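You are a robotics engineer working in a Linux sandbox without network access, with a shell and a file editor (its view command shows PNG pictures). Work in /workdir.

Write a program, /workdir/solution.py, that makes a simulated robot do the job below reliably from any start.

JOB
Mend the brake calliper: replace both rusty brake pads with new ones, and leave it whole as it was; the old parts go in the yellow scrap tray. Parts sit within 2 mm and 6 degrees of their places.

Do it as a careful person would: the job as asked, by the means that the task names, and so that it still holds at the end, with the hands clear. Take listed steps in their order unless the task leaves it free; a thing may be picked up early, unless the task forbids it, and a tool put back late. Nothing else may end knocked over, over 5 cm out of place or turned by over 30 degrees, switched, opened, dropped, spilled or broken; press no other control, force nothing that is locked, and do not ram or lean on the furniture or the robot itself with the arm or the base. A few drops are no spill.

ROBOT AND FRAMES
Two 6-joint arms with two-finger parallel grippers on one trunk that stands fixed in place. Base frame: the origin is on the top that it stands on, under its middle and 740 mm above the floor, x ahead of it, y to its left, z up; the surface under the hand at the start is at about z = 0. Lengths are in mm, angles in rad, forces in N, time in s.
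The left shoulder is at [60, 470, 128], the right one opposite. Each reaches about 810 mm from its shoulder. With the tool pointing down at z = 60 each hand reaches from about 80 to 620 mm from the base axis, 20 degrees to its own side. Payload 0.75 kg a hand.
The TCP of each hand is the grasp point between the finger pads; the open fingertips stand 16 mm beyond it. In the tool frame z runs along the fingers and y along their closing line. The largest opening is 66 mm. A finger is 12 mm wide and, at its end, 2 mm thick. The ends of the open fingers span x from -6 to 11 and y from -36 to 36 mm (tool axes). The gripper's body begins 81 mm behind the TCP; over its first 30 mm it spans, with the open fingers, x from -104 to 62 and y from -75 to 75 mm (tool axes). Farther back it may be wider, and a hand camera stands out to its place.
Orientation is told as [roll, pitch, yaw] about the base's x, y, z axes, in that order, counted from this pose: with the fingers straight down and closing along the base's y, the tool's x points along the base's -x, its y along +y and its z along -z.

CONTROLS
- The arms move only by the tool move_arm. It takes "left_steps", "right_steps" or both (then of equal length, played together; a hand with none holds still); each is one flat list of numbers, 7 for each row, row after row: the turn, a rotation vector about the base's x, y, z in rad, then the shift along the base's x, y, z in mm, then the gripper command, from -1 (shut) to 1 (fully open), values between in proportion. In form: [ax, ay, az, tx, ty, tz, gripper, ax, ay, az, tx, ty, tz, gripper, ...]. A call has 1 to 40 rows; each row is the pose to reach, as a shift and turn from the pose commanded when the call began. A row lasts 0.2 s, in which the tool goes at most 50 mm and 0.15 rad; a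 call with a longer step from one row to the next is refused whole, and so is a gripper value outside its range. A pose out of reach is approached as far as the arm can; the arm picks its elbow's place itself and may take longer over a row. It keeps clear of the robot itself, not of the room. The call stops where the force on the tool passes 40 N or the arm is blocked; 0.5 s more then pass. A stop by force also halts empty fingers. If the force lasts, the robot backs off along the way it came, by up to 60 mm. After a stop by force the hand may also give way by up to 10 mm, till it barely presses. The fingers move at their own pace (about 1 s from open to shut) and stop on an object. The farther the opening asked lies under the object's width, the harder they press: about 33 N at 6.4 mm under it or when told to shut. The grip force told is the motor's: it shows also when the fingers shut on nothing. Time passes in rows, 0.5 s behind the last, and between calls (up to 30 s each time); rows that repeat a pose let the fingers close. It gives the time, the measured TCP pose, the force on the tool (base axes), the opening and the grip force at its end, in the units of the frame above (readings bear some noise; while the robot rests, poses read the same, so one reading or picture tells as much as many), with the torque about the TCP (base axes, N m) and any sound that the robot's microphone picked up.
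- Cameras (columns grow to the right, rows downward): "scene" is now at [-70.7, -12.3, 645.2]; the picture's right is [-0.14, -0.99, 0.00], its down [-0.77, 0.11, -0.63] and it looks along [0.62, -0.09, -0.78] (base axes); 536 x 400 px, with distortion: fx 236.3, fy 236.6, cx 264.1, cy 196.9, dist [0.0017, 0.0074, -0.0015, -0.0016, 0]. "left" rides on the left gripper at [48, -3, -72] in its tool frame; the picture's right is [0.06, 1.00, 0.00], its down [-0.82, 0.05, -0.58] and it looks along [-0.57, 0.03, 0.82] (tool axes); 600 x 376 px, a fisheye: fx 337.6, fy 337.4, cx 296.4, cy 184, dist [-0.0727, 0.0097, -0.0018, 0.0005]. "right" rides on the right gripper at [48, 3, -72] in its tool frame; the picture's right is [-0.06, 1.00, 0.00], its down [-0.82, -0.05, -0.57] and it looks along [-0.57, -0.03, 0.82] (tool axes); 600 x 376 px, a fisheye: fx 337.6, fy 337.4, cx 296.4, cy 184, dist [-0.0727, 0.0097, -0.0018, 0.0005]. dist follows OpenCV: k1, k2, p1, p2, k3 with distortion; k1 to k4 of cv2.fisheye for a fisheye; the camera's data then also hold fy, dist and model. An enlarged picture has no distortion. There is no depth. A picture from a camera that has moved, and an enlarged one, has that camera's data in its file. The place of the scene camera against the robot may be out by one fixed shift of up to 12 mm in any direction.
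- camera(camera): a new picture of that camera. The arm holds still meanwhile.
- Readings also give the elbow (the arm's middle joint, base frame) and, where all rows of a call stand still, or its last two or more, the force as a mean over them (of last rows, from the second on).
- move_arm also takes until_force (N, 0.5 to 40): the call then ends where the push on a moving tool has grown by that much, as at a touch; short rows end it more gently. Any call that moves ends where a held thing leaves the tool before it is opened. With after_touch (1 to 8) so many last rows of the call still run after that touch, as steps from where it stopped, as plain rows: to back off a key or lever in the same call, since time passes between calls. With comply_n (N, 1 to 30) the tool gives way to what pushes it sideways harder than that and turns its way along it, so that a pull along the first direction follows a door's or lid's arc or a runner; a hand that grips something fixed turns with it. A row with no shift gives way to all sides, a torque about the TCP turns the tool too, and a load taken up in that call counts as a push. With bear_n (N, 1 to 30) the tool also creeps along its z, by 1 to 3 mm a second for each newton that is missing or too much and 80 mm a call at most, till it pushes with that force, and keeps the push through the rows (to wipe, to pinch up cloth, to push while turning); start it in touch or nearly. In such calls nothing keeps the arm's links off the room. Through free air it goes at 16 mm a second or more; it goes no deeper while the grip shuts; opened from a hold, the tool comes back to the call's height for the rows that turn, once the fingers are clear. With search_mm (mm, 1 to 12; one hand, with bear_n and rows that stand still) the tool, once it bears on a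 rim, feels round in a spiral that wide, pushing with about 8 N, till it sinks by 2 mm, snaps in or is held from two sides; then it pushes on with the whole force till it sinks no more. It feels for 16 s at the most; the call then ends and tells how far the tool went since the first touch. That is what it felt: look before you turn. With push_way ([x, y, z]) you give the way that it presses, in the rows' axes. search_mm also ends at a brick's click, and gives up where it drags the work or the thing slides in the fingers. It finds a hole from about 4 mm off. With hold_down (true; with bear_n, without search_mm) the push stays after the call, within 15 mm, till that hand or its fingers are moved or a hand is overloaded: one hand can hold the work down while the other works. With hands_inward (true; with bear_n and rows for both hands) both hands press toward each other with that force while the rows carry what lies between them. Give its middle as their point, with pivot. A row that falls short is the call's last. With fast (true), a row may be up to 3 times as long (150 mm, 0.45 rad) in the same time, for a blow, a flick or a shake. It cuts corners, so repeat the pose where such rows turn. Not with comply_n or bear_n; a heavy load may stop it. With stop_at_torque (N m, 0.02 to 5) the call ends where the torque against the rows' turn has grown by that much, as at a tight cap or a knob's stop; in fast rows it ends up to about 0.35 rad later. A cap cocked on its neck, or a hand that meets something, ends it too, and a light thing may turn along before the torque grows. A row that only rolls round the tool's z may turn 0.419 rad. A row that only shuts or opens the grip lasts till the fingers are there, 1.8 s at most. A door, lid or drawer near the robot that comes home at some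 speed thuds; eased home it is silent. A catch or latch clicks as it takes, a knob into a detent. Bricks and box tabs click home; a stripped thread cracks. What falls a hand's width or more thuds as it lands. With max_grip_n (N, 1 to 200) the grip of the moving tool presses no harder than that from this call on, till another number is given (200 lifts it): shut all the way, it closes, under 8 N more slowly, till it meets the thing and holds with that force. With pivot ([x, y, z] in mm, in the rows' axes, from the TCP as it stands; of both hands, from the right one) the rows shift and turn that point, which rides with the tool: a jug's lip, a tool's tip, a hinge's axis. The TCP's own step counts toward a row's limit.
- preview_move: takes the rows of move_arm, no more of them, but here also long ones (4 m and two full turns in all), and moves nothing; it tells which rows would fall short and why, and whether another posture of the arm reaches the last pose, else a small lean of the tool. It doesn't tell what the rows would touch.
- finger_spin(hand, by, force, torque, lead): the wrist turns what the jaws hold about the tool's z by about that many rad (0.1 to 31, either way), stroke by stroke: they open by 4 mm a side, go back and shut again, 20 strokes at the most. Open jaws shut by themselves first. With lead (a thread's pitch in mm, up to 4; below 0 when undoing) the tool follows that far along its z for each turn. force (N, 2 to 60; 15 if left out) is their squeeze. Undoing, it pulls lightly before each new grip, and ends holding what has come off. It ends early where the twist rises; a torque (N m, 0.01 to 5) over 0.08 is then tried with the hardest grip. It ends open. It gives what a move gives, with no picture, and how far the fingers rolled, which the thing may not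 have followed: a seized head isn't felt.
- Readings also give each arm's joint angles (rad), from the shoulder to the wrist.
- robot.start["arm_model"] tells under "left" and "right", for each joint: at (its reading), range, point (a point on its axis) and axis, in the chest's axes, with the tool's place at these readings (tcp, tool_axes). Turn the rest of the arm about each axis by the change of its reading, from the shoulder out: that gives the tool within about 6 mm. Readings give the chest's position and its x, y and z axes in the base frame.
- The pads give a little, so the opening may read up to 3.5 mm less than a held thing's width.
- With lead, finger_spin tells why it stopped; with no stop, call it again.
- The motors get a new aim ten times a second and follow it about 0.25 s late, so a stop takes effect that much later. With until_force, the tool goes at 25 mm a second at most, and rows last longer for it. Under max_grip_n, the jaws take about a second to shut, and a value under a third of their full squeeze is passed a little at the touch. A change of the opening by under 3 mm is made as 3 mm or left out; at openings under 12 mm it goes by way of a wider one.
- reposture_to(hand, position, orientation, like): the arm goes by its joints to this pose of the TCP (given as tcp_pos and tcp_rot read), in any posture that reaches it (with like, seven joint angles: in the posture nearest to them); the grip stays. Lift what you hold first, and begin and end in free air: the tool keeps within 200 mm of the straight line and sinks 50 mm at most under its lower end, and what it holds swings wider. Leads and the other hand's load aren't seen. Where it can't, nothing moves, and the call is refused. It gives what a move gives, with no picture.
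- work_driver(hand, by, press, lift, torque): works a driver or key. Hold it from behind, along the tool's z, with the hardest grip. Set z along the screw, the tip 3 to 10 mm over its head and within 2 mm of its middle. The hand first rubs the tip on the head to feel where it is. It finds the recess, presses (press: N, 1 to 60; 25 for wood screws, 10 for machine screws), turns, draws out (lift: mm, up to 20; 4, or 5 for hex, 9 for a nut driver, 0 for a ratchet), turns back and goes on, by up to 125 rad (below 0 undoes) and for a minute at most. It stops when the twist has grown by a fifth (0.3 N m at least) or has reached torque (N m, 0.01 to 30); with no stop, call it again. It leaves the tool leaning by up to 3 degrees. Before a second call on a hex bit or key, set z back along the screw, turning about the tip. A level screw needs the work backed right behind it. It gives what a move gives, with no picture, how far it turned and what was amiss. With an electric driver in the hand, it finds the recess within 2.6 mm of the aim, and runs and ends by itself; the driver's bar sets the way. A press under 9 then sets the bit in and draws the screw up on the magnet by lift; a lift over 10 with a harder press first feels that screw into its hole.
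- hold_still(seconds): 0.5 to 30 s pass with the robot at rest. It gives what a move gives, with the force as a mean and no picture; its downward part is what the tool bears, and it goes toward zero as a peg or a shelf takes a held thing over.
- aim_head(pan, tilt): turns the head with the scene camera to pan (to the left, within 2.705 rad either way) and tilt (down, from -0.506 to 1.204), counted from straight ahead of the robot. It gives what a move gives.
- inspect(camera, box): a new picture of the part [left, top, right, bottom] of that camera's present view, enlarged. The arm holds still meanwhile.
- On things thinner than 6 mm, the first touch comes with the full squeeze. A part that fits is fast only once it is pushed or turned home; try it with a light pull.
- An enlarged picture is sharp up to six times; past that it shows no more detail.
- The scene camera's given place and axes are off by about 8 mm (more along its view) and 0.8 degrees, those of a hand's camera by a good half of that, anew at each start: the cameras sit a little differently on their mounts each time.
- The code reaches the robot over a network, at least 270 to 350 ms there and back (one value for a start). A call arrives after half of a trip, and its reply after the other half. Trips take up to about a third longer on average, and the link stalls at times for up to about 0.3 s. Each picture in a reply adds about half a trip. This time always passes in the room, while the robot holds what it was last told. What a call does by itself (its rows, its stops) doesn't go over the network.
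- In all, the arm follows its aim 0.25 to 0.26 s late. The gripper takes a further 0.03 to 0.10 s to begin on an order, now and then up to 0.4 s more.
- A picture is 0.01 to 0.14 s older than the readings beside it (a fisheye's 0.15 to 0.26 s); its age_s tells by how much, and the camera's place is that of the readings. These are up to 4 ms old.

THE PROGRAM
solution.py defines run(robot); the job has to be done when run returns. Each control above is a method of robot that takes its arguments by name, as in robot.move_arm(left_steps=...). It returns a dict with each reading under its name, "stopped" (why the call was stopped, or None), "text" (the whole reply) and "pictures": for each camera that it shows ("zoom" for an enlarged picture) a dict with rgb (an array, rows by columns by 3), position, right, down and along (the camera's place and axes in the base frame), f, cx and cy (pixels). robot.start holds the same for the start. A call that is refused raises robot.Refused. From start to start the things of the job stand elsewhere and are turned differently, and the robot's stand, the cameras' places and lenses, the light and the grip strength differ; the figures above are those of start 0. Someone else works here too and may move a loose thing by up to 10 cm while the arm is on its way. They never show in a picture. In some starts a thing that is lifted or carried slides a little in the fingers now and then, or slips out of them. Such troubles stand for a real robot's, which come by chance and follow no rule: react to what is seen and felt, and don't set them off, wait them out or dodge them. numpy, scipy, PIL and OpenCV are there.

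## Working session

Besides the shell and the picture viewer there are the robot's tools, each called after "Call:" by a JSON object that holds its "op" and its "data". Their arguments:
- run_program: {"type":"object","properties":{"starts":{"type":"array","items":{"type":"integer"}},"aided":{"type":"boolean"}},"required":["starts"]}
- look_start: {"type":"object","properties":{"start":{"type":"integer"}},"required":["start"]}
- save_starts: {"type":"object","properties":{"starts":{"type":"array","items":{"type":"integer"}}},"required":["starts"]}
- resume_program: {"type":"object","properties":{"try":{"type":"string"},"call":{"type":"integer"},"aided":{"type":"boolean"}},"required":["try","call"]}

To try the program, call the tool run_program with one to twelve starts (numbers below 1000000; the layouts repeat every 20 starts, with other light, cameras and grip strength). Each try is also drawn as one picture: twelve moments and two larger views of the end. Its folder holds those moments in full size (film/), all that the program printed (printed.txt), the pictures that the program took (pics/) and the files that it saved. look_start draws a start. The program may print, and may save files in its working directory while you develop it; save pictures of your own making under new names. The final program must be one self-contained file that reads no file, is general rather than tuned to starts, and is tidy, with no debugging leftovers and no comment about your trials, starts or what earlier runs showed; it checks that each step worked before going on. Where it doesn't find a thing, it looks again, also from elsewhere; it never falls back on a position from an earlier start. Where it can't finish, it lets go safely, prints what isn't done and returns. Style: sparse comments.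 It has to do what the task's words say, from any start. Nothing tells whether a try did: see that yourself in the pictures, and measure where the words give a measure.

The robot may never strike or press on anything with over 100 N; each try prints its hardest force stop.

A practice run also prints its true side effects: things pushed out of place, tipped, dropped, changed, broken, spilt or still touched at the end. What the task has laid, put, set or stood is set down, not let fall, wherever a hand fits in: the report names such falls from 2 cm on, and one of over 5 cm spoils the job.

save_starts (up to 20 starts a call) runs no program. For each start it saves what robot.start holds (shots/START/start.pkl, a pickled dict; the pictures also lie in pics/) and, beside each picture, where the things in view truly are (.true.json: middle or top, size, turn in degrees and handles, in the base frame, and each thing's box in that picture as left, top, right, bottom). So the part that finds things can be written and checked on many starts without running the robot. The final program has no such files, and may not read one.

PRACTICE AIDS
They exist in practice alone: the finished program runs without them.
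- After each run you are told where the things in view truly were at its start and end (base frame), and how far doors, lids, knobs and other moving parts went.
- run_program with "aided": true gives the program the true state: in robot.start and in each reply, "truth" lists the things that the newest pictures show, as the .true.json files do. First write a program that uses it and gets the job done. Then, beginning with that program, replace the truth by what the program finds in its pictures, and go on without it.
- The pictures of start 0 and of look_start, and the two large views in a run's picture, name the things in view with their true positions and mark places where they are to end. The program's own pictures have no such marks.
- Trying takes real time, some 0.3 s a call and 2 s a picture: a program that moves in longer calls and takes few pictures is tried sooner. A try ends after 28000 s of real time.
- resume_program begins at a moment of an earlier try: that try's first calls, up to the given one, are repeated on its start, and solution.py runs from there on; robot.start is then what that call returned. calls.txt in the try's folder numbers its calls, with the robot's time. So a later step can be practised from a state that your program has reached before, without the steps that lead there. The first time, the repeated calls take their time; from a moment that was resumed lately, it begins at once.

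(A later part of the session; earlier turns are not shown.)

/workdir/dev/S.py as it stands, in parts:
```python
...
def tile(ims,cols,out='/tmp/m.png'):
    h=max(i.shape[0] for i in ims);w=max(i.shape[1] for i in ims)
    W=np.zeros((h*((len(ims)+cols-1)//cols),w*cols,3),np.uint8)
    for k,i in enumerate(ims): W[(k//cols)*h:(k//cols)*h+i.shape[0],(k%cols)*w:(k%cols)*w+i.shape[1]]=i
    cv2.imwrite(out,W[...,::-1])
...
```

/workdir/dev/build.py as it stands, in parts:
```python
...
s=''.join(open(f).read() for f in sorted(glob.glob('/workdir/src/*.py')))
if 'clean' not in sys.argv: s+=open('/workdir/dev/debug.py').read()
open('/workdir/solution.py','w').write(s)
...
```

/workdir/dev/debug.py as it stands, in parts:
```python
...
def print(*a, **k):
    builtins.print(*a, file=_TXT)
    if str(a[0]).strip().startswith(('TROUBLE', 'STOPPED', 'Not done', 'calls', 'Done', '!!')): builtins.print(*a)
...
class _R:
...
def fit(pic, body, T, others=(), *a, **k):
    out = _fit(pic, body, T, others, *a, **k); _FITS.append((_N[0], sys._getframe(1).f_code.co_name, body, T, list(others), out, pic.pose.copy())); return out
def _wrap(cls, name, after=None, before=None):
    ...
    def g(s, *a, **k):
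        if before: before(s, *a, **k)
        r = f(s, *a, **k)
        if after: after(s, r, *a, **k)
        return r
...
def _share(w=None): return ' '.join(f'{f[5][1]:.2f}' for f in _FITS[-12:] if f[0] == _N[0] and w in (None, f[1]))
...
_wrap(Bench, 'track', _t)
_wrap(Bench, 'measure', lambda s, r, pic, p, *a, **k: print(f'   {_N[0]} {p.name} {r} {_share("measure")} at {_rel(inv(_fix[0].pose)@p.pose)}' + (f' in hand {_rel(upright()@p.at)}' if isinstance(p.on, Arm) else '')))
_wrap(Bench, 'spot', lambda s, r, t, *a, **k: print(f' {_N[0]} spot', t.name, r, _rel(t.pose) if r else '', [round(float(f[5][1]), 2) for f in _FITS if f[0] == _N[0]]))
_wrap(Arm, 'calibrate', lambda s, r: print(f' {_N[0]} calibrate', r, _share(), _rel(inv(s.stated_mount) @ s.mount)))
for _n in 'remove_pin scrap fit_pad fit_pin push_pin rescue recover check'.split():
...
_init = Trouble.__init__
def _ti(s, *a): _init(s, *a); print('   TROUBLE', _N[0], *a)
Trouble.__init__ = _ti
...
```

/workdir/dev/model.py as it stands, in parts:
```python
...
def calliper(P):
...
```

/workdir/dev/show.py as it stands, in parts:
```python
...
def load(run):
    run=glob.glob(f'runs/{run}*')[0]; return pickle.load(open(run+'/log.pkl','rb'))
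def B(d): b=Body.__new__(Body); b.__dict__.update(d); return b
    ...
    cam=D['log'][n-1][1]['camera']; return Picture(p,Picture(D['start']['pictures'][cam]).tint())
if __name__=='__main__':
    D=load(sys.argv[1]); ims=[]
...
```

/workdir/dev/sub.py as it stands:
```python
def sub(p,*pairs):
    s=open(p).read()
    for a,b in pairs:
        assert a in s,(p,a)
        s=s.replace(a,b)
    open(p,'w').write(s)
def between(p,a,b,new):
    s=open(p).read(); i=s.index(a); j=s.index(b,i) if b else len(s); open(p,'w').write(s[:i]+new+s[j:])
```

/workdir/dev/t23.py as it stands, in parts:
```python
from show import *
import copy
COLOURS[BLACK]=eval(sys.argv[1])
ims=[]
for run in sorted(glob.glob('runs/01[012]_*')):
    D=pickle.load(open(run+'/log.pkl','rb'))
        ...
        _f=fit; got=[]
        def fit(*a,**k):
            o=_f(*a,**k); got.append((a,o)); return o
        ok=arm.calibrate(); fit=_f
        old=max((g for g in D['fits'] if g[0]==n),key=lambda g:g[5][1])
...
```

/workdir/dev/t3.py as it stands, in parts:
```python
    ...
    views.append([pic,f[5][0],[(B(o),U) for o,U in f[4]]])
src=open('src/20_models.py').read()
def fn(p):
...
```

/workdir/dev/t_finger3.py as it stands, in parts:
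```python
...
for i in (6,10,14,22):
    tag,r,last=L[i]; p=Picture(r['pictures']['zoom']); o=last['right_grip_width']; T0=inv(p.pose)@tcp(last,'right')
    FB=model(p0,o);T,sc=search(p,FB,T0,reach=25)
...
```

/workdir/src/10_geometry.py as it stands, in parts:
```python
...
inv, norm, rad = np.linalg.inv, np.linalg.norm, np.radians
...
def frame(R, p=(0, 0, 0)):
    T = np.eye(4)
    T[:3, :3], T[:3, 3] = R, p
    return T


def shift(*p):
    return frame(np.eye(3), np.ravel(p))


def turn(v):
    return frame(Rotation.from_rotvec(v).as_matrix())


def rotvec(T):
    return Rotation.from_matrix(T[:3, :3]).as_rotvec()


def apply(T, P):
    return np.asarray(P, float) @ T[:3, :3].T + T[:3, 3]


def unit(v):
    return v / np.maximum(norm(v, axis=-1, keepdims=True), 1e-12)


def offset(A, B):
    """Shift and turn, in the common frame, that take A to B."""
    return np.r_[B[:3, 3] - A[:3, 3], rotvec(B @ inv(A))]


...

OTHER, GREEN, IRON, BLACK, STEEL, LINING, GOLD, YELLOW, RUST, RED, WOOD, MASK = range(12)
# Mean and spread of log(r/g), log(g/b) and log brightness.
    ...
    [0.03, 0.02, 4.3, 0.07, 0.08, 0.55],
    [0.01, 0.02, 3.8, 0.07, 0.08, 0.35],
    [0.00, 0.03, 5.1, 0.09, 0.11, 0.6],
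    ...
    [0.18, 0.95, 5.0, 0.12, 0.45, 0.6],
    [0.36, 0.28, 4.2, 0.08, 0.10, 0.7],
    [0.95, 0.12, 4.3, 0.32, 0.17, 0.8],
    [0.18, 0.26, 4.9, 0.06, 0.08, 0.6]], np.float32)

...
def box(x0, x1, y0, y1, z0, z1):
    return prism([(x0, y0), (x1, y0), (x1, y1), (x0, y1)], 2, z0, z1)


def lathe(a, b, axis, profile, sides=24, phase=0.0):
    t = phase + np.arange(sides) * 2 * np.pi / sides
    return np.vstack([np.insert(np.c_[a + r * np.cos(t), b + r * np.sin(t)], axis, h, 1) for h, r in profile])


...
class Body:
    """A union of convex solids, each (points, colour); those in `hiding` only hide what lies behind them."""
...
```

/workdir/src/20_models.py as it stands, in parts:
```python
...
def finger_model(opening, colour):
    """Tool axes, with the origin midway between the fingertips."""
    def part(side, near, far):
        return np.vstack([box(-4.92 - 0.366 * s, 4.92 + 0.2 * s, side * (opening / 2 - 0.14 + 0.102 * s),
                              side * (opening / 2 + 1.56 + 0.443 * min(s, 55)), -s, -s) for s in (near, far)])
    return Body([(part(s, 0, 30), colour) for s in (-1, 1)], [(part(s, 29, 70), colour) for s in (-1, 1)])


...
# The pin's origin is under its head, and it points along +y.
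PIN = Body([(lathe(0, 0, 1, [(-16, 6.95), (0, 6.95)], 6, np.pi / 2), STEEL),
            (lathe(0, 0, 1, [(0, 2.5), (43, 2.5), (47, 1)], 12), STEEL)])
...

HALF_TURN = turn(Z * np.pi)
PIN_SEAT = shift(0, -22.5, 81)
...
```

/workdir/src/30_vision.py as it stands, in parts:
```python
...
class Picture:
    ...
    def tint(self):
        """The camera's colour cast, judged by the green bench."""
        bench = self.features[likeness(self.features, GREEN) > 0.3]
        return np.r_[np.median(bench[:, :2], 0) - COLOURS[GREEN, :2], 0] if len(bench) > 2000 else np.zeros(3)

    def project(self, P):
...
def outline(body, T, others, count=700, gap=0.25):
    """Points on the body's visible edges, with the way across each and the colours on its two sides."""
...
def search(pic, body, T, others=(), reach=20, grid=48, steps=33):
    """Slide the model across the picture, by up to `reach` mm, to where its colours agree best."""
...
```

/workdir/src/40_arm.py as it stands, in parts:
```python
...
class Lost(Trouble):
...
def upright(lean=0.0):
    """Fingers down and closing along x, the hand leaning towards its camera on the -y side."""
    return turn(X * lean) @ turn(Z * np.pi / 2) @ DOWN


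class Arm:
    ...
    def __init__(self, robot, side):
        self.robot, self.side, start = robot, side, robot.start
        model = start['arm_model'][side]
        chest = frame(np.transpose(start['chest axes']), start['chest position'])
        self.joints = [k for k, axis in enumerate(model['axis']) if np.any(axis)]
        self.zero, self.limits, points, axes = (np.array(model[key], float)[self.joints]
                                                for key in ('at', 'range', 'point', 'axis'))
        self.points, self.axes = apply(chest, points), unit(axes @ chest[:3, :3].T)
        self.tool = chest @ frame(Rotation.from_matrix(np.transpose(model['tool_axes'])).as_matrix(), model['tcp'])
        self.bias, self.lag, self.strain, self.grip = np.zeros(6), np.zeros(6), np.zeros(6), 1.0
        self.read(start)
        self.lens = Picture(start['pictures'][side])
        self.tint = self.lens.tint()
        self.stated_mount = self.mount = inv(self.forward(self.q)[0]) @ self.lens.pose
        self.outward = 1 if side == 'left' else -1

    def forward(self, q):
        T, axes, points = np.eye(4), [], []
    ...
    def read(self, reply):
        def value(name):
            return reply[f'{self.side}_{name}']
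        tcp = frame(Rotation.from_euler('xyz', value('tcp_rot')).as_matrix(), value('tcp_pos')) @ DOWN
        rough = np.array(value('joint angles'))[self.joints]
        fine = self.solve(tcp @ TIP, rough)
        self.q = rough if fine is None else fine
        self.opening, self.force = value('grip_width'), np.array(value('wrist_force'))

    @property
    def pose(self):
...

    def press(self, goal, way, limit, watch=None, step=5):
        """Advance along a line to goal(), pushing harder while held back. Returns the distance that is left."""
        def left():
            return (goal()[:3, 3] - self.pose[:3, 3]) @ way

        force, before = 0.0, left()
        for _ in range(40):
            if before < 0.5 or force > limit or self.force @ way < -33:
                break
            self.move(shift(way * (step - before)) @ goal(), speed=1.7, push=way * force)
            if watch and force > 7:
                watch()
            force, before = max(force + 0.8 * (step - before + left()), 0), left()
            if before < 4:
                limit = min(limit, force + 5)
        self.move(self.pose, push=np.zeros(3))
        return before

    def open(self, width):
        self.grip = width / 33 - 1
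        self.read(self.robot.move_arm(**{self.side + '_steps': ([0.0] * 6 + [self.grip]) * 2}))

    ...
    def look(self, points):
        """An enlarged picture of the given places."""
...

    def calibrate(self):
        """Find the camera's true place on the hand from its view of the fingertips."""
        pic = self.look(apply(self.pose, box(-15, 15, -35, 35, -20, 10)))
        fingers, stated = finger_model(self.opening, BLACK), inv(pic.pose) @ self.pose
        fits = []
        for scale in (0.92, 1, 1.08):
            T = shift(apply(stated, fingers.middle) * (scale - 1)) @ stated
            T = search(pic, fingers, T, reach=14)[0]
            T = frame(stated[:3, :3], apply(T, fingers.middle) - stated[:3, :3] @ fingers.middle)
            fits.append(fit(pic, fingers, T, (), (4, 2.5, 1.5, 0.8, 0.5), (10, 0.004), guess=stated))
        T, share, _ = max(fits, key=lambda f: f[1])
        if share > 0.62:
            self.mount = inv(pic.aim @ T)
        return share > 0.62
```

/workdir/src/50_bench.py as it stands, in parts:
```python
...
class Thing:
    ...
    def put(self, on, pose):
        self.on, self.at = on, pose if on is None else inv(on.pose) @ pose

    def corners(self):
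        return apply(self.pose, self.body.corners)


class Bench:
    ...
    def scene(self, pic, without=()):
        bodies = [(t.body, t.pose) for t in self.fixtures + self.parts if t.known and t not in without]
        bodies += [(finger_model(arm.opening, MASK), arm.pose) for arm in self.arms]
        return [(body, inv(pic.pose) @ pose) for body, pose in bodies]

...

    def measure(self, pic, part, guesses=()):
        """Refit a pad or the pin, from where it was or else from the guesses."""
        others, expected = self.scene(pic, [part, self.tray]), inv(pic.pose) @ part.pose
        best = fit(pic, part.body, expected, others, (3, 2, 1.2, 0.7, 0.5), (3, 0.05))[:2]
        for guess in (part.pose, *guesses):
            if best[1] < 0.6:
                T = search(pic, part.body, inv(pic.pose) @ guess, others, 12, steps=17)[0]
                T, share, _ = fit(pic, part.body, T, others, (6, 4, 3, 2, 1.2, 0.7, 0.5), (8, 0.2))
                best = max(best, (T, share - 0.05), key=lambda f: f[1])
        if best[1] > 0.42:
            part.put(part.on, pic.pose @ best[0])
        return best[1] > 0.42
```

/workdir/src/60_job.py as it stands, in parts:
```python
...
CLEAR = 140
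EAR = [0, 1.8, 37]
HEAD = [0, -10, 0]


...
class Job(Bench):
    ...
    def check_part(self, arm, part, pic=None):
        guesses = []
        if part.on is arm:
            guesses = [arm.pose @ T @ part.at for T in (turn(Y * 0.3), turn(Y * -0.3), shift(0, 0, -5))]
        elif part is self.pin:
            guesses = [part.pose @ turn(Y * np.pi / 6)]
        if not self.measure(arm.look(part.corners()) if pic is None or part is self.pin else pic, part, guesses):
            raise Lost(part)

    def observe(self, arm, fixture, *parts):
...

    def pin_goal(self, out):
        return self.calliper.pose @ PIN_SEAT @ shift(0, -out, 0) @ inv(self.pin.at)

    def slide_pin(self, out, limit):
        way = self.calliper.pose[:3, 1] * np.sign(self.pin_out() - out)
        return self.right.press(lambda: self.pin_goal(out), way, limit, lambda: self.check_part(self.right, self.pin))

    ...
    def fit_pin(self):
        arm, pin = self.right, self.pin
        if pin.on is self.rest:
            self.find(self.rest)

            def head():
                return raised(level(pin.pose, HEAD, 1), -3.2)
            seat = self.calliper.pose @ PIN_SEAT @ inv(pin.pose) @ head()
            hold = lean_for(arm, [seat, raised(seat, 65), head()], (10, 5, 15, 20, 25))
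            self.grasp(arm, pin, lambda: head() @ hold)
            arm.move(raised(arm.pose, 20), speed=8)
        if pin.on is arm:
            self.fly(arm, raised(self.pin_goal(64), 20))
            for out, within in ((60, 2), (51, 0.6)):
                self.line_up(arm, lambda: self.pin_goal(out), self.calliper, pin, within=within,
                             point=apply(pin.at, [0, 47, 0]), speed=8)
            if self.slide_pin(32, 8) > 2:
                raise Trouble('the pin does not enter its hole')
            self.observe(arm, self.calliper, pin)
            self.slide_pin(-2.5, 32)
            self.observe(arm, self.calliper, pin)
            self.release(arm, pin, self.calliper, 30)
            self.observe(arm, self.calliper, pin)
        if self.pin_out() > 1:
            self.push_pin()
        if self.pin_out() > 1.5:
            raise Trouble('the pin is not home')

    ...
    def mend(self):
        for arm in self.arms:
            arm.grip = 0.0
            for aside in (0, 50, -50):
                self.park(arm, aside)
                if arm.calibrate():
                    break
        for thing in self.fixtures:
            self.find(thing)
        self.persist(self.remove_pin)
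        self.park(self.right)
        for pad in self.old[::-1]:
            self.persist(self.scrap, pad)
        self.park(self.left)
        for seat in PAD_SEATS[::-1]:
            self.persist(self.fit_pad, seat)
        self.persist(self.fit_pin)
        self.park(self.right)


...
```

```bash
cd /workdir && sed -i 's/^import copy/import S/; s/        def fit(\*a,\*\*k):/        def wrapped(*a,**k):/; s/ok=arm.calibrate(); fit=_f/S.fit=wrapped; ok=arm.calibrate(); S.fit=_f/' dev/t23.py && time python3 dev/t23.py "[0.04,0.1,3.8,0.1,0.3,0.45]"
```

```text
010_start0 2 l True [0.83 0.83 0.83] old 0.83 new-old [-0.  0. -0.] mount [ 3.4 -3.1  5.3] start True [ 0.5  0.3 -0. ]
010_start0 4 r True [0.74 0.74 0.74] old 0.74 new-old [-0. -0. -0.] mount [ 1.3 -5.4  7.4] start True [0.3 0.5 0.9]
010_start12 2 l True [0.84 0.84 0.84] old 0.84 new-old [ 0.  0. -0.] mount [3.2 0.6 1.9] start True [0.4 0.3 0.3]
010_start12 4 r True [0.82 0.82 0.82] old 0.79 new-old [-0.  0. -0.] mount [-2.8 -2.   3.8] start True [-0.3 -0.1  0.6]
010_start3 2 l True [0.75 0.75 0.75] old 0.43 new-old [-1.8 -3.1 12. ] mount [3.8 5.5 0.8] start True [-0.2  0.   0.2]
010_start3 4 r True [0.92 0.92 0.92] old 0.92 new-old [-0.  -0.   0.1] mount [ 5.2 -3.2 -5.8] start True [0.4 1.  0.4]
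010_start9 2 l True [0.98 0.98 0.98] old 0.55 new-old [ 1.5 -2.6 11.5] mount [ 2.5 -0.3  2. ] start True [ 0.3 -0.5 -0.3]
010_start9 4 r True [0.87 0.87 0.87] old 0.84 new-old [-0.  0. -0.] mount [-1.3  3.1  1. ] start True [-0.4  0.4 -0.2]
011_start11 2 l True [0.94 0.94 0.94] old 0.67 new-old [ 0.  -0.  -0.1] mount [ 1.4  1.  -3.9] start True [ 0.4 -0.2 -0.1]
011_start11 4 r True [0.72 0.71 0.71] old 0.71 new-old [-0. -0. -0.] mount [5.2 4.  1. ] start True [0.6 0.3 0.5]
011_start12 2 l True [0.84 0.84 0.84] old 0.84 new-old [ 0.  0. -0.] mount [3.3 0.3 1.8] start True [0.1 0.2 0.1]
011_start12 4 r True [0.82 0.82 0.82] old 0.8 new-old [-0.  0. -0.] mount [-2.7 -2.   3.9] start True [-0.2 -0.2  0.5]
011_start16 2 l True [0.89 0.89 0.89] old 0.87 new-old [ 0.  0. -0.] mount [ 4.6 -3.  -3.2] start True [-0.5 -0.4  0. ]
011_start16 4 r True [0.48 0.75 0.74] old 0.67 new-old [ 0.  0. -0.] mount [ 0.9 -3.3 -7.8] start True [0.2 0.1 0.4]
011_start5 2 l True [0.84 0.84 0.84] old 0.84 new-old [ 0.  0. -0.] mount [ 2.9 -2.7  8.5] start True [0.  0.3 0.3]
011_start5 4 r True [0.45 0.71 0.71] old 0.7 new-old [-0.  0.  0.] mount [-3.6  2.7 -2. ] start True [-0.4 -0.1  0.5]
011_start8 2 l True [0.98 0.98 0.98] old 0.71 new-old [-0.  -0.  -0.1] mount [ 2.9 -1.3  5.7] start True [ 0.1 -0.6  0.2]
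011_start8 4 r True [0.59 0.91 0.91] old 0.79 new-old [-0.  0.  0.] mount [-1.6  8.  -3.1] start True [0.2 0.8 0.6]
011_start9 2 l True [0.98 0.98 0.98] old 0.67 new-old [ 0.   0.  -0.1] mount [ 2.6 -0.2  2. ] start True [ 0.3 -0.6 -0.3]
011_start9 4 r True [0.9 0.9 0.9] old 0.85 new-old [-0. -0.  0.] mount [-1.2  3.2  1. ] start True [-0.4  0.4 -0. ]
012_start21 2 l True [0.79 0.79 0.79] old 0.75 new-old [ 0. -0.  0.] mount [3.4 3.8 8.5] start True [0.4 0.3 0.6]
012_start21 4 r True [0.71 0.71 0.71] old 0.71 new-old [-0. -0. -0.] mount [2.9 2.6 4.7] start True [ 0.2 -0.1  0.4]
012_start22 2 l True [0.7 0.7 0.7] old 0.57 new-old [ 0.  0. -0.] mount [-1.2  1.  10.7] start True [-0.   0.1  0.5]
012_start22 4 l True [0.76 0.76 0.76] old 0.65 new-old [ 0.  0. -0.] mount [-1.6  1.4 11.1] start True [0.6 0.4 0.4]
012_start22 6 r True [0.85 0.84 0.85] old 0.71 new-old [-0. -0.  0.] mount [ 1.1 -3.6 -3.2] start True [-0.4 -0.   0.8]
012_start24 2 l True [0.89 0.88 0.89] old 0.72 new-old [ 0.  -0.1  0.2] mount [-0.7  1.9  1.4] start True [ 0.4 -0.3  1. ]
012_start24 4 r True [0.5  0.5  0.78] old 0.71 new-old [-0.  0. -0.] mount [ -3.4   2.5 -11.8] start True [-0.   1.1  0.9]
012_start26 2 l True [0.96 0.96 0.96] old 0.71 new-old [ 0. -0.  0.] mount [-0.1 -1.  -0.4] start True [-0.1 -0.2  0. ]
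012_start26 4 r True [0.79 0.79 0.79] old 0.75 new-old [-0. -0. -0.] mount [-0.4  4.4  0.4] start True [0.1 0.5 0.5]
012_start29 2 l True [0.96 0.96 0.96] old 0.57 new-old [-0.   0.1 -0.2] mount [4.3 0.9 3.8] start True [ 0.  -0.9  0.9]
012_start29 4 l True [0.86 0.86 0.86] old 0.65 new-old [ 0. -0.  0.] mount [3.2 1.  3.6] start True [0.  0.3 1.2]
012_start29 6 r True [0.52 0.51 0.78] old 0.54 new-old [ 0.4 -6.9 24.7] mount [-4.3  4.9 -8.2] start True [0.2 0.8 0.8]
012_start29 8 r True [0.58 0.58 0.84] old 0.81 new-old [-0.1  0.1 -0.2] mount [-3.8  5.  -8.2] start True [0.3 0.2 0.8]
012_start31 2 l True [0.97 0.97 0.97] old 0.72 new-old [ 1.9 -2.5 10.2] mount [-2.6 -0.7 -0.1] start True [ 0.1 -0.5  0.4]
012_start31 4 r True [0.71 0.71 0.71] old 0.7 new-old [-0.  -0.1 -0. ] mount [ 1.7  5.5 -2.5] start True [0.4 0.8 1.1]
012_start33 2 l True [0.97 0.97 0.97] old 0.82 new-old [ 0.  -0.   0.2] mount [-2.2 -1.2 -3. ] start True [ 0.2 -0.1 -0.5]
012_start33 4 r True [0.74 0.74 0.74] old 0.71 new-old [-0.  0.  0.] mount [-1.9  0.1 -9.1] start True [ 0.8 -0.  -0.5]
012_start34 2 l True [0.94 0.93 0.93] old 0.66 new-old [ 0.  -0.   0.1] mount [-4.  -0.6  4.6] start True [-0.4 -0.5  0.5]
012_start34 4 r True [0.76 0.76 0.76] old 0.75 new-old [-0.  0.  0.] mount [-3.6 -0.3 -1.8] start True [-0.3  0.3  1.1]
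012_start36 2 l True [0.84 0.84 0.84] old 0.84 new-old [ 0.  0. -0.] mount [ 4.6  1.7 -3.2] start True [ 0.1 -0.4 -0.2]
012_start36 4 r True [0.69 0.69 0.69] old 0.69 new-old [-0. -0.  0.] mount [ 1.9 -3.5  6.3] start True [ 0.4  0.5 -0.3]
012_start38 2 l True [0.58 0.84 0.84] old 0.83 new-old [ 0.  -0.   0.1] mount [-0.8 -2.2 -3. ] start True [ 0.2 -0.8  0.4]
012_start38 4 r True [0.8 0.8 0.8] old 0.74 new-old [-0. -0. -0.] mount [-2.1 -0.   6. ] start True [-0.1  0.5  0.5]
real	0m35.214s
user	0m35.403s
sys	0m1.802s
```

```bash
cd /workdir && grep -v push runs/012_start29/log.txt | sed -n '20,48p' | cut -c1-150; echo; tail -32 runs/012_start36/log.txt | cut -c1-170;  python3 dev/show.py 012_start29 4 0.5 72,72r,87,95
```

```text
   41 pad pin True 0.83 at [ -0.3 -24.   80.3] [-0.6  0.  -0.1] in hand [ 0.1 12.1  1.5] [-9.6  0.4 -0.3]
   43 pad pin True 0.87 at [ -0.1 -28.4  80. ] [-0.   0.3  0.2] in hand [ 0.1 12.3  1.3] [-9.5  0.5 -0.1]
   45 pad pin True 0.89 at [ -0.1 -33.1  79.9] [-0.1  0.7  0.3] in hand [ 0.2 12.3  1.1] [-9.5  0.8  0.2]
   47 pad pin True 0.93 at [ -0.2 -38.6  80. ] [-0.1  0.2  0.1] in hand [ 0.2 12.   1. ] [-9.4  0.6  0.2]
   49 pad pin True 0.93 at [ -0.  -47.5  79.2] [ 1.1 -0.3  0.1] in hand [-0.1 12.2  1.8] [-7.2 -0.2  0.8]
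   SOUND 50 pop
   51 pad pin True 0.82 at [  0.3 -57.4  80.6] [-0.4 -0.   0.3] in hand [-0.  10.4  4.2] [-7.1 -0.5  1.1]
 57 r calliper True 0.73 tip [ -1.9 -91.9  71.5] F [ 0.4  2.6 -0.4] w 10.8
   58 pad pin True 0.77 at [ -1.3 -84.1  80.4] [ 0.9  0.6 -0.7] in hand [0.2 8.8 7.9] [-5.6 -0.4  0.7]
 60 r pin rest True 0.35 0.66 tip [-0.8  3.5 85.1] F [ 0.6 -0.1  1.9] w 10.8
   61 pad pin True 0.78 at [ 0.3 11.5 93.3] [-0.7  5.9 -1.1] in hand [0.  8.9 7.4] [-6.3 -0.1  0.6]
 63 r pin rest True 0.92 tip [ -2.  -19.9  39.1] F [-0.7  0.2  2.4] w 10.8
   64 pad pin True 0.45 0.54 0.59 0.53 0.54 at [-1.4  5.  36.1] [-6.7  0.9  0.4] in hand [ 0.5 24.5 -5. ] [-11.5  -5.2   1.2]
 66 r pin rest True 0.83 tip [  1.5 -36.8  45.7] F [ 2.9  6.3 -1.6] w 10.8
   67 pad pin True 0.59 0.56 0.58 0.53 0.56 at [  1.4 -12.4  47.4] [ 1.  8. -0.] in hand [-0.6 24.3 -2.9] [-9.7 -2.8  0.8]
 72 r pin rest False 0.44 0.49 tip [ -0.4 -36.4  21.6] F [-0.8  0.3 -2.8] w 10.8
   TROUBLE 72 the pin rest is not where it was
== recover 72
== remove_pin 75
 77 spot pin rest True [ 174.2 -106.6    0. ] [ 0.   0.  -0.2] [0.82, 0.13, 0.73, 0.2]
 79 r pin rest True 0.24 0.70 tip [  1.6 -12.2  94.3] F [0.5 0.5 1.7] w 10.8
   80 pad pin True 0.52 0.48 0.52 0.48 0.46 at [ 2.1 12.8 96.1] [2.  4.8 1.2] in hand [ 0.1 24.9 -2.2] [-7.2 -3.7  1.7]
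 82 r pin rest True 0.43 0.85 tip [ -2.7 -36.5  47.2] F [0.5 0.7 2.4] w 10.8
   83 pad pin True 0.56 0.54 0.52 0.48 0.53 at [-2.1 -8.4 44.4] [ 1.8  6.  -1.2] in hand [ 0.5 27.6 -5.9] [-4.7 -3.6  0.4]
 86 r pin rest True 0.52 0.50 tip [ -0.1 -46.3  33.5] F [-0.3  0.2  3.8] w 10.8
   87 pad pin False 0.31 0.33 0.36 0.27 0.33 at [ -0.3 -18.2  29.9] [0.2 5.8 0.4] in hand [ 0.5 27.6 -5.9] [-4.7 -3.6  0.4]
   TROUBLE 87 the pad pin is not where it was
== recover 87
== remove_pin 90

     276 push [ 0.  0. -0.] went [-0.4  4.5 -0.3] err [ 0.1 -0.5 -0.3] F [-3.  -5.4 -0.6] w 12.4
     277 push [ 0.   0.4 -0. ] went [ 0.5  5.  -0.1] err [ 0.5 -0.  -0.4] F [-3.1 -5.6  0.5] w 12.4
     278 push [ 0.   0.4 -0. ] went [-0.2  5.5 -0. ] err [ 0.4  0.5 -0.4] F [-2.9 -6.1 -1.2] w 12.4
     279 push [ 0.   0.1 -0. ] went [-0.4  4.6 -0.3] err [-0.  -0.4 -0.7] F [-2.9 -5.5 -0.2] w 12.4
     280 push [0. 0. 0.] went [0. 0. 0.] err [0. 0. 0.] F [-3.  -5.6 -0.1] w 12.4
 281 r calliper True 0.64 tip [ -2.  -65.9  78.3] F [-3.  -5.6 -0.1] w 12.4
   282 pad pin True 0.56 0.58 0.58 0.25 0.56 at [ -0.1 -54.4  80.7] [-1.4 -0.7  0.8] in hand [ 0.5 11.9  0.7] [-12.5 -30.    3.1]
     283 push [ 0.  0. -0.] went [-0.3  3.7  0.2] err [-0.2 -1.3  0.1] F [ 0.2 -0.2  3.5] w 12.4
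     284 push [ 0.   1.1 -0. ] went [-0.2  1.7 -1.5] err [-0.4 -3.3 -1.4] F [ -3.4 -12.6   1. ] w 12.4
     285 push [ 0.   3.7 -0. ] went [-0.1  3.2 -0. ] err [-0.6 -1.8 -1.4] F [ -3.4 -11.2  -1.6] w 12.4
     286 push [ 0.   5.1 -0. ] went [ 0.2  2.8 -0.1] err [-0.4 -2.2 -1.5] F [ -3.9 -12.9   1.2] w 12.4
     287 push [ 0.   6.9 -0. ] went [-0.2  1.1 -0.3] err [-0.6 -3.9 -1.8] F [ -3.8 -19.2   1.5] w 12.4
     288 push [ 0. 10. -0.] went [0.1 0.1 0.1] err [-0.6 -4.9 -1.7] F [ -4.9 -23.4   1.3] w 12.4
   289 pad pin True 0.52 0.53 0.52 0.53 0.53 at [ -0.8 -41.7  78.7] [ 0.3 -0.7  0.4] in hand [ 0.6 11.9  0.2] [-11.7 -30.9   3.4]
     290 push [ 0.  13.8 -0. ] went [-0.3  0.9  0.2] err [-1.  -4.1 -2.2] F [ -4.6 -26.1   1. ] w 12.4
   291 pad pin True 0.58 0.57 0.54 0.57 0.55 at [ -1.1 -40.9  79.2] [ 0.6 -0.4 -0.3] in hand [ 0.2 11.8  0.5] [-10.4 -31.4   3.2]
     292 push [ 0.  17.1 -0. ] went [-0.4  4.1  0.3] err [-1.6 -0.9 -1.6] F [ -3.8 -22.4  -1.6] w 12.4
   293 pad pin True 0.57 0.59 0.56 0.58 0.57 at [ -1.  -37.4  79.3] [ 0.9 -0.6 -1. ] in hand [ 0.7 11.2  0.9] [ -9.3 -32.    2.5]
     294 push [ 0.  18.3 -0. ] went [0.5 6.7 0.5] err [-0.7  1.7 -1.4] F [ -3.8 -22.1  -2.1] w 12.4
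   295 pad pin True 0.64 at [ -0.6 -32.1  79.6] [ 0.5 -0.6 -0.6] in hand [0.8 9.9 1.1] [ -9.2 -32.6   2.4]
     296 push [ 0.  18.1 -0. ] went [0.6 7.2 0.1] err [-0.1  2.2 -1.4] F [ -4.7 -22.1  -1.8] w 12.4
   297 pad pin True 0.63 at [ -0.2 -24.7  80. ] [ 0.1 -0.5 -0.4] in hand [ 0.5 10.1  1.3] [ -9.4 -32.9   2. ]
   SOUND 298 snap
     298 push [ 0.  16.2 -0. ] went [ 0.   3.  -0.2] err [-0.2 -2.  -1.2] F [ -3.3 -26.    2.1] w 12.4
   299 pad pin True 0.67 at [ -0.3 -21.7  79.9] [-0.1 -0.5  0.1] in hand [ 0.4 10.1  1.4] [ -9.3 -33.1   2.3]
     300 push [ 0.  17.8 -0. ] went [-0.1  1.7 -0.5] err [-0.3 -3.3 -1.6] F [ -3.6 -30.7   2.7] w 12.4
   301 pad pin True 0.69 at [  0.1 -21.9  80. ] [-0.6 -0.7 -0.1] in hand [0.3 8.4 2.5] [ -9.5 -33.6   2.1]
   STOPPED 302 move_arm stopped in row 3 (right hand): the force on the tool passed its limit at 40 N (the readings are from after the stop); the commanded pose is now th
   TROUBLE 302 stopped in row 3 (right hand): the force on the tool passed its limit at 40 N (the readings are from after the stop); the commanded pose is now the measure
== recover 302
== fit_pin 307
calls 308 pictures 97
```

View /tmp/m.png

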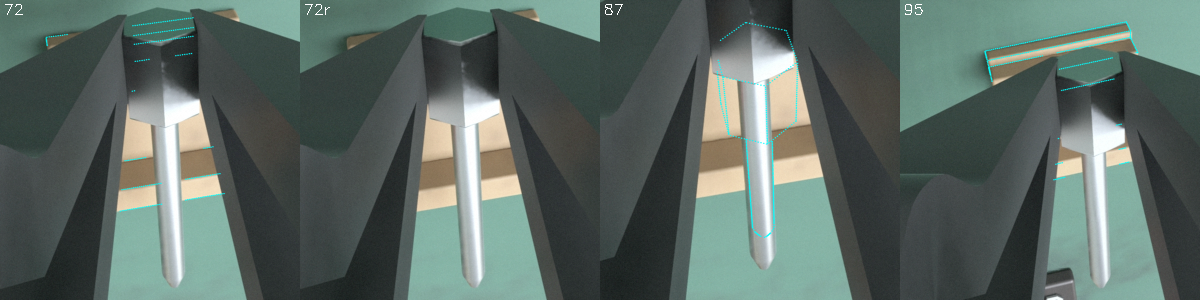

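```bash
cd /workdir && cat > dev/pinset.py <<'E'
from show import *
def pinset(pattern='runs/01[012]_*'):
    out=[]
    for run in sorted(glob.glob(pattern)):
        D=pickle.load(open(run+'/log.pkl','rb')); seen=set()
        for f in D['fits']:
            n,w,b,T0,oth,(T,share,_),pp=f
            if w!='measure' or n in seen or b['shape'][0][1]!=STEEL: continue
            seen.add(n)
            best=max((g for g in D['fits'] if g[0]==n and g[1]=='measure'),key=lambda g:g[5][1])
            others=[(B(o),U) for o,U in oth]
            cal=[U for o,U in oth if len(o['shape'])>10][0]; hand=oth[-1][1]
            rest=[U for o,U in oth if len(o['shape'])==3][0]
            out.append(dict(run=run[5:],n=n,raw=D['log'][n-1][2]['pictures']['zoom'],tint=Picture(D['start']['pictures']['right']).tint(),T0=T0,T=best[5][0],share=best[5][1],others=others,cal=cal,hand=hand,rest=rest,w=D['log'][n-2][2].get('right_grip_width',D['log'][n-3][2].get('right_grip_width')),fresh=any(g[0]==n-1 and g[1]=='track' for g in D['fits'])))
    return out
def picture(e):
    p=dict(e['raw']); p['rgb']=cv2.imdecode(p['rgb'],1); return Picture(p,e['tint'])
if __name__=='__main__':
    E=pinset(); pickle.dump([{**e,'others':[(vars(b),U) for b,U in e['others']]} for e in E],open('/tmp/pinset.pkl','wb')); print(len(E))
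    rng=np.random.default_rng(1); ims=[]
    held=[e for e in E if e['w'] and e['w']<14]
    for e in [held[k] for k in rng.choice(len(held),12,replace=False)]:
        pic=picture(e); im=(255*(pic.rgb/255.)**0.7).astype(np.uint8)[:,130:470]
        cv2.putText(im:=im.copy(),f"{e['run']} {e['n']} {e['share']:.2f}",(3,14),0,0.5,(255,255,0)); ims.append(cv2.resize(im,None,fx=.68,fy=.68,interpolation=cv2.INTER_AREA))
    tile(ims,6)
E
python3 dev/pinset.py
```

```text
445
```

View /tmp/m.png

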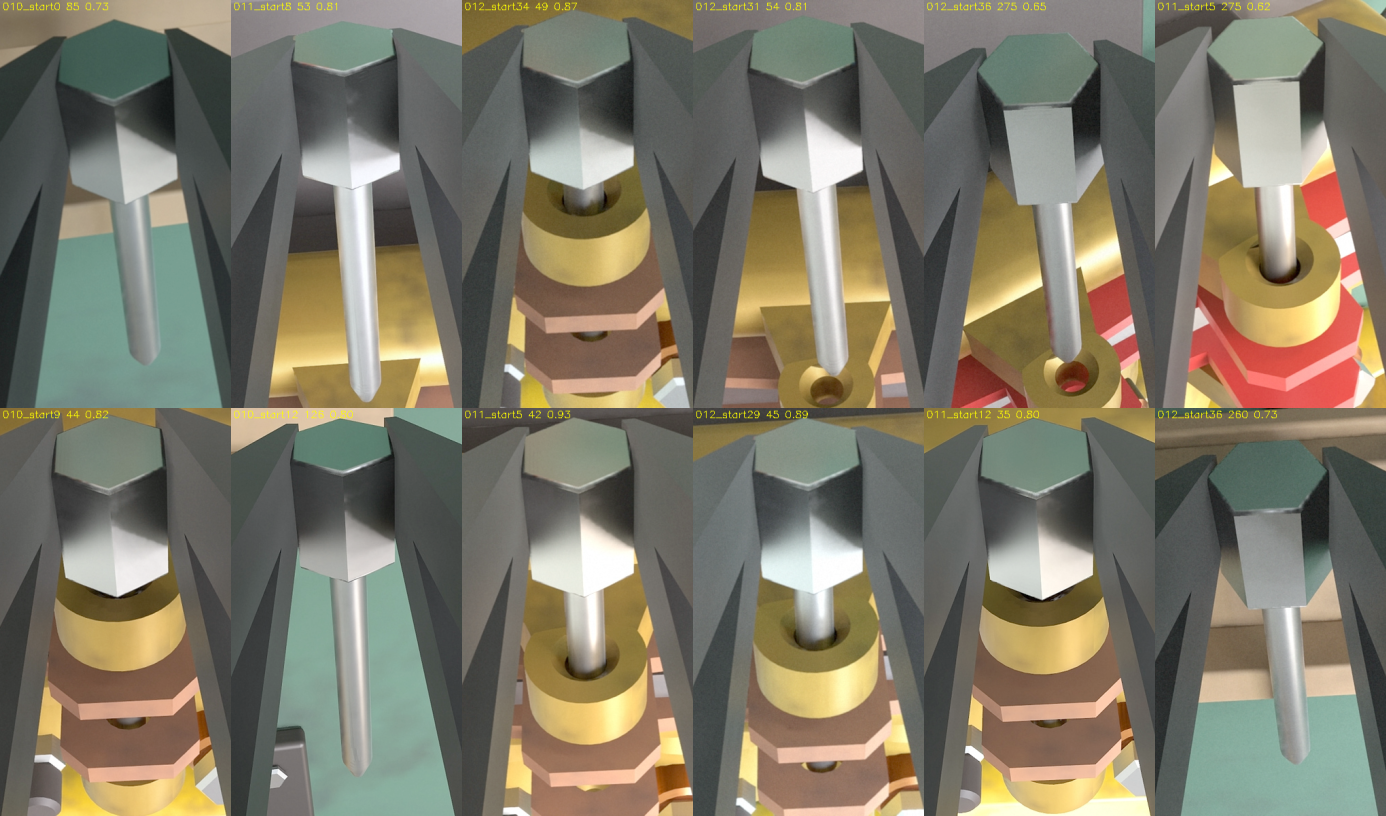

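```bash
cd /workdir && python3 - <<'E'
import sys; sys.path.insert(0,'dev')
from sub import *
sub('src/10_geometry.py',("OTHER, GREEN, IRON, BLACK, STEEL, LINING, GOLD, YELLOW, RUST, RED, WOOD, MASK = range(12)","OTHER, GREEN, IRON, BLACK, STEEL, MIRROR, LINING, GOLD, YELLOW, RUST, RED, WOOD, MASK = range(13)"))
sub('src/10_geometry.py',("OTHER, GREEN, IRON, BLACK, STEEL, MIRROR, LINING, GOLD, YELLOW, RUST, RED, WOOD, MASK = range(13)","OTHER, GREEN, IRON, BLACK, STEEL, LINING, GOLD, YELLOW, RUST, RED, WOOD, MASK, MIRROR = range(13)"),
("[0.01, 0.02, 3.8, 0.07, 0.08, 0.35]","[0.04, 0.10, 3.8, 0.10, 0.30, 0.45]"),
("[0.36, 0.28, 4.2, 0.08, 0.10, 0.7]","[0.41, 0.36, 4.2, 0.10, 0.16, 0.7]"),
("    [0.18, 0.26, 4.9, 0.06, 0.08, 0.6]], np.float32)","    [0.18, 0.26, 4.9, 0.06, 0.08, 0.6],\n    [0, 0, 0, 1, 1, 1],\n    [-0.08, 0.06, 4.6, 0.20, 0.15, 1.0]], np.float32)"))
E
cat > dev/t24.py <<'E'
from pinset import *
E=pickle.load(open('/tmp/pinset.pkl','rb'))
for e in E: e['others']=[(B(b),U) for b,U in e['others']]
def mk(col,r=6.95,L=16,tip=(43,47,1),sr=2.5): return Body([(lathe(0, 0, 1, [(-L, r), (0, r)], 6, np.pi / 2), col),(lathe(0, 0, 1, [(0, sr), (tip[0], sr), (tip[1], tip[2])], 12), STEEL)])
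if __name__=='__main__':
  for name,body in (('steel',mk(STEEL)),('mirror',mk(MIRROR))):
    rng=np.random.default_rng(0); res=[]
    for e in E[::3]:
        pic=picture(e); ray=unit(e['T'][:3,3]); Ts=[];sh=[]
        for d in (-4,0,4):
            T=shift(ray*d+rng.normal(0,.5,3))@e['T']
            T,s,_=fit(pic,body,T,e['others'],(3,2,1.2,.7,.5),(3,.05)); Ts.append(apply(T,[0,0,0])); sh.append(s)
        Ts=np.array(Ts); res.append((e['w'] or 0,np.ptp(Ts@ray),(Ts[1]-e['T'][:3,3])@ray,sh[1],min(sh)))
    res=np.array(res)
    for lab,k in (('flat',(res[:,0]>9)&(res[:,0]<11.5)),('corner',(res[:,0]>11.5)&(res[:,0]<14)),('free',res[:,0]>14)):
        print(name,lab,k.sum(),'depth spread',np.percentile(res[k,1],[50,90,100]),'share',np.percentile(res[k,3],[0,10,50]),'shift',np.percentile(res[k,2],[0,10,50,90,100]))
E
time python3 dev/t24.py
```

```text
steel flat 88 depth spread [2.26 4.32 6.17] share [0.39 0.69 0.81] shift [-2.51 -0.63  0.    0.28  2.41]
steel corner 20 depth spread [1.32 3.43 6.1 ] share [0.55 0.56 0.64] shift [-1.34 -0.28 -0.01  0.05  1.43]
steel free 41 depth spread [0.64 1.9  2.7 ] share [0.66 0.74 0.79] shift [-1.01 -0.48 -0.05  0.09  0.63]
mirror flat 88 depth spread [0.24 3.87 6.25] share [0.4  0.81 0.91] shift [-1.08 -0.1   0.05  2.13  3.47]
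mirror corner 20 depth spread [0.25 2.74 5.03] share [0.71 0.74 0.82] shift [-2.29 -2.02  0.02  1.82  2.3 ]
mirror free 41 depth spread [1.17 2.2  2.81] share [0.78 0.79 0.84] shift [-1.36 -0.46  0.36  1.66  2.23]
real	1m19.787s
user	1m16.373s
sys	0m3.582s
```

```bash
cd /workdir && cat > dev/t25.py <<'E'
from t24 import *
body=mk(MIRROR); rng=np.random.default_rng(0); ims=[]
for e in E[::3]:
    if not e['w'] or e['w']>14: continue
    pic=picture(e); ray=unit(e['T'][:3,3]); out=[]
    for d in (-4,4):
        T=shift(ray*d)@e['T']; out.append(fit(pic,body,T,e['others'],(3,2,1.2,.7,.5),(3,.05))[:2])
    if abs((out[0][0]-out[1][0])[:3,3]@ray)>3:
        im=(255*(pic.rgb/255.)**0.7).astype(np.uint8)
        for (T,s),c in zip(out,[(255,0,255),(0,255,255)]):
            for u,v in pic.project(apply(T,outline(body,T,e['others'])[0])): cv2.circle(im,(int(u*8),int(v*8)),6,c,-1,cv2.LINE_AA,3)
        im=im[:,150:450].copy(); cv2.putText(im,f"{e['run']} {e['n']} {out[0][1]:.2f} {out[1][1]:.2f}",(3,590),0,0.5,(255,255,0)); ims.append(im)
        print(e['run'],e['n'],[ (apply(inv(e['hand']),T[:3,3]).round(1), np.degrees(rotvec(upright()@inv(e['hand'])@T)).round(1)) for T,s in out])
        if len(ims)==5: break
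tile(ims,5)
E
python3 dev/t25.py
```

```text
010_start0 308 [(array([-10.2,  -0.4,  -2.2]), array([-9.4, 30.4, -2.6])), (array([-12.1,  -0.6,   0.1]), array([-8.7, 29.1, -2.3]))]
010_start3 53 [(array([-9.2,  0. , -5.4]), array([-11.1,   0.1,   0.2])), (array([-12.2,  -0.4,  -1.3]), array([-9.4,  0.2,  0.4]))]
010_start3 326 [(array([-11.7,  -0.3,   1.5]), array([ -8.9, -30.3,   4.8])), (array([-13.6,  -0.6,   5.9]), array([-11.2, -31. ,   5.4]))]
011_start12 312 [(array([-11.3,   0.4,  -1.5]), array([-8.6,  0.1, -0.4])), (array([-13.2,   0.4,   3. ]), array([-11. ,   0. ,  -0.4]))]
011_start16 45 [(array([-10.1,  -0. ,  -4.8]), array([-10.1,   0.3,   0.1])), (array([-12.4,  -0.2,  -2. ]), array([-9.1, -0.2,  0.2]))]
```

View /tmp/m.png

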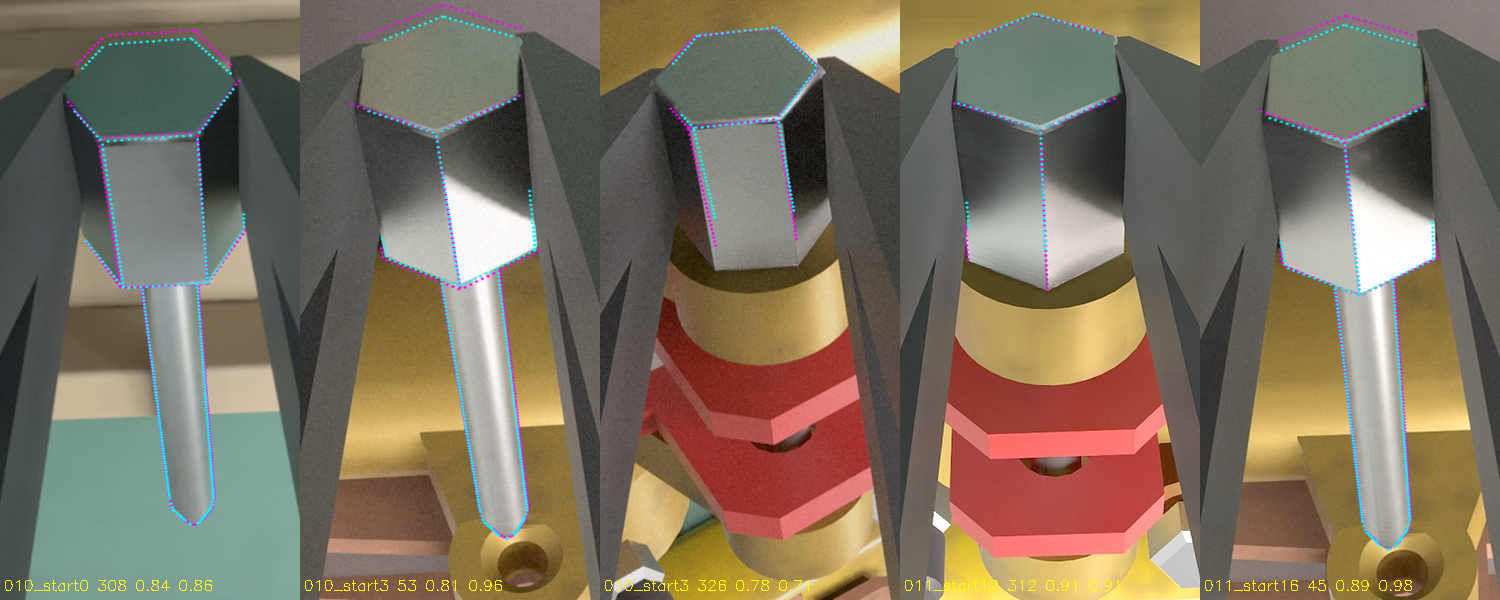

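```bash
cd /workdir && python3 - <<'E'
import sys; sys.path.insert(0,'dev')
from sub import *
sub('src/10_geometry.py',("OTHER, GREEN, IRON, BLACK, STEEL, LINING, GOLD, YELLOW, RUST, RED, WOOD, MASK, MIRROR = range(13)","OTHER, GREEN, IRON, BLACK, STEEL, LINING, GOLD, YELLOW, RUST, RED, WOOD, MIRROR, MASK = range(13)"),
("    [0, 0, 0, 1, 1, 1],\n    [-0.08","    [-0.08"))
sub('src/20_models.py',("6, np.pi / 2), STEEL),","6, np.pi / 2), MIRROR),"),("HALF_TURN = turn","EAR, HEAD, POINT = np.array([(0, 1.8, 37), (0, -10, 0), (0, 47, 0)])\nHALF_TURN = turn"))
p='src/40_arm.py'
between(p,'    def calibrate',None,'''    def calibrate(self, pic):
        """Find the camera's true place on the hand from its view of the fingertips; True once two views agree."""
        fingers, stated = finger_model(self.opening, BLACK), inv(self.stated_mount @ pic.aim)
        fits = []
        for scale in (0.9, 1, 1.1):
            T = shift(apply(stated, fingers.middle) * (scale - 1)) @ stated
            T = search(pic, fingers, T, reach=14)[0]
            T = frame(stated[:3, :3], apply(T, fingers.middle) - stated[:3, :3] @ fingers.middle)
            fits.append(fit(pic, fingers, T, (), (4, 2.5, 1.5, 0.8, 0.5), (10, 0.004), guess=stated))
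        T, share, _ = max(fits, key=lambda f: f[1])
        before, self.mount = self.mount, inv(pic.aim @ T)
        return share > 0.55 and norm(offset(before, self.mount)[:3]) < 2.5


''')
sub(p,("        self.outward = 1 if side == 'left' else -1\n","        self.outward = 1 if side == 'left' else -1\n        self.calibrate(self.lens)\n"),
("np.array(value('wrist_force'))\n","np.array(value('wrist_force'))\n        self.heard = str(reply.get('heard', ''))\n"),
("if before < 0.5 or force > limit or self.force @ way < -33:","if before < 0.5 or force > limit or self.force @ way < -32:"),
("""            if watch and force > 7:
""","""            if until and until in self.heard:
                break
            if watch and force > 7:
"""),("watch=None, step=5):","watch=None, step=5, until=None):"),("        return before\n","        return left()\n"))
p='src/50_bench.py'
between(p,'    def measure',None,'''    def measure(self, pic, part, guesses=()):
        """The refitted pose of a pad or the pin, from where it was or else from the guesses."""
        others, expected = self.scene(pic, [part, self.tray]), inv(pic.pose) @ part.pose
        sight, best = unit(apply(expected, part.body.middle)), (None, 0.0)
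        for depth in (0, -3, 3) if part is self.pin else (0,):
            T, share, _ = fit(pic, part.body, shift(sight * depth) @ expected, others, (3, 2, 1.2, 0.7, 0.5), (3, 0.05))
            best = max(best, (T, share - 0.01 * abs(depth)), key=lambda f: f[1])
        for guess in (part.pose, *guesses):
            if best[1] < 0.6:
                T = search(pic, part.body, inv(pic.pose) @ guess, others, 12, steps=17)[0]
                T, share, _ = fit(pic, part.body, T, others, (6, 4, 3, 2, 1.2, 0.7, 0.5), (8, 0.2))
                best = max(best, (T, share - 0.1), key=lambda f: f[1])
        return pic.pose @ best[0] if best[1] > 0.42 else None


''')
p='src/60_job.py'
sub(p,("EAR = [0, 1.8, 37]\nHEAD = [0, -10, 0]\n",""),("[0, 47, 0]","POINT"),
("""        if not self.measure(arm.look(part.corners()) if pic is None or part is self.pin else pic, part, guesses):
            raise Lost(part)
""","""        if pic is None or part is self.pin:
            pic = arm.look(part.corners())
        pose = self.measure(pic, part, guesses)
        if pose is None:
            raise Lost(part)
        if part is self.pin and self.threaded():
            # Depth is poorly seen on the head alone, but the holes let the pin only slide and roll.
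            eye, axis = pic.pose[:3, 3], part.pose[:3, 1]
            ways = np.c_[axis, eye - apply(pose, HEAD)]
            slid = np.linalg.lstsq(ways, eye - apply(part.pose, HEAD), rcond=None)[0][0]
            pose = part.pose @ shift(0, slid, 0) @ turn(Y * rotvec(inv(part.pose) @ pose)[1])
        part.put(part.on, pose)
"""),
("    def pin_goal(self, out):","""    def threaded(self):
        x, y, z = apply(inv(self.calliper.pose @ PIN_SEAT) @ self.pin.pose, POINT)
        return y > 2 and np.hypot(x, z) < 6

    def pin_goal(self, out):"""),
("""        return self.right.press(lambda: self.pin_goal(out), way, limit, lambda: self.check_part(self.right, self.pin))""",
"""        return self.right.press(lambda: self.pin_goal(out), way, limit, lambda: self.check_part(self.right, self.pin),
                                until='snap')"""),
("                if arm.calibrate():","                if arm.calibrate(arm.look(apply(arm.pose, box(-15, 15, -35, 35, -20, 10)))):"))
p='dev/debug.py'
sub(p,("lambda s, r: print(f' {_N[0]} calibrate'","lambda s, r, pic: print(f' {_N[0]} calibrate'"),
("_wrap(Bench, 'measure', lambda s, r, pic, p, *a, **k: print(f'   {_N[0]} {p.name} {r} {_share","_wrap(Job, 'check_part', lambda s, r, arm, p, *a, **k: print(f'   {_N[0]} {p.name} {_share"),
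("_init(s, *a); print('   TROUBLE', _N[0], *a)","_init(s, *a); print('   TROUBLE', _N[0], *a, _share())"))
E
python3 dev/build.py; python3 - <<'E'
import pickle
D=pickle.load(open('/workdir/runs/012_start36/log.pkl','rb'))
print([ (n,r['heard']) for n,(a,k,r) in enumerate(D['log'],1) if 'heard' in r]); print(D['log'][297][2]['text'][-700:])
E
```

```text
1104 lines
[(48, 'pop'), (298, 'snap')]
6, -1.9, -3.0]
left_moment: [0.02, -0.04, 0.05]
left_grip_width: 31.6
left_grip_force: 0.2
left_joint angles: [0.278, -0.625, 0.0, 2.152, -0.024, 1.592, -1.318]
left_elbow: [-62.1, 505.1, 406.1]
right_tcp_pos: [153.1, -101.1, 98.4]
right_tcp_rot: [0.623, -0.148, 1.469]
right_wrist_force: [-3.3, -26.0, 2.1]
right_moment: [-0.01, 0.03, -0.1]
right_grip_width: 12.4
right_grip_force: 33.2
right_joint angles: [1.016, 0.244, 0.0, 1.836, 0.641, 1.306, -0.752]
right_elbow: [128.9, -359.2, 404.9]
right joints allow a turn about the tool's z of: [3.665, -2.269]
chest position: [-0.0, 0.0, 128.2]
chest axes: [[1.0, 0.0, 0.0], [0.0, 1.0, 0.0], [0.0, 0.0, 1.0]]
head pan, tilt: [-0.176, 1.136]
heard: snap
```

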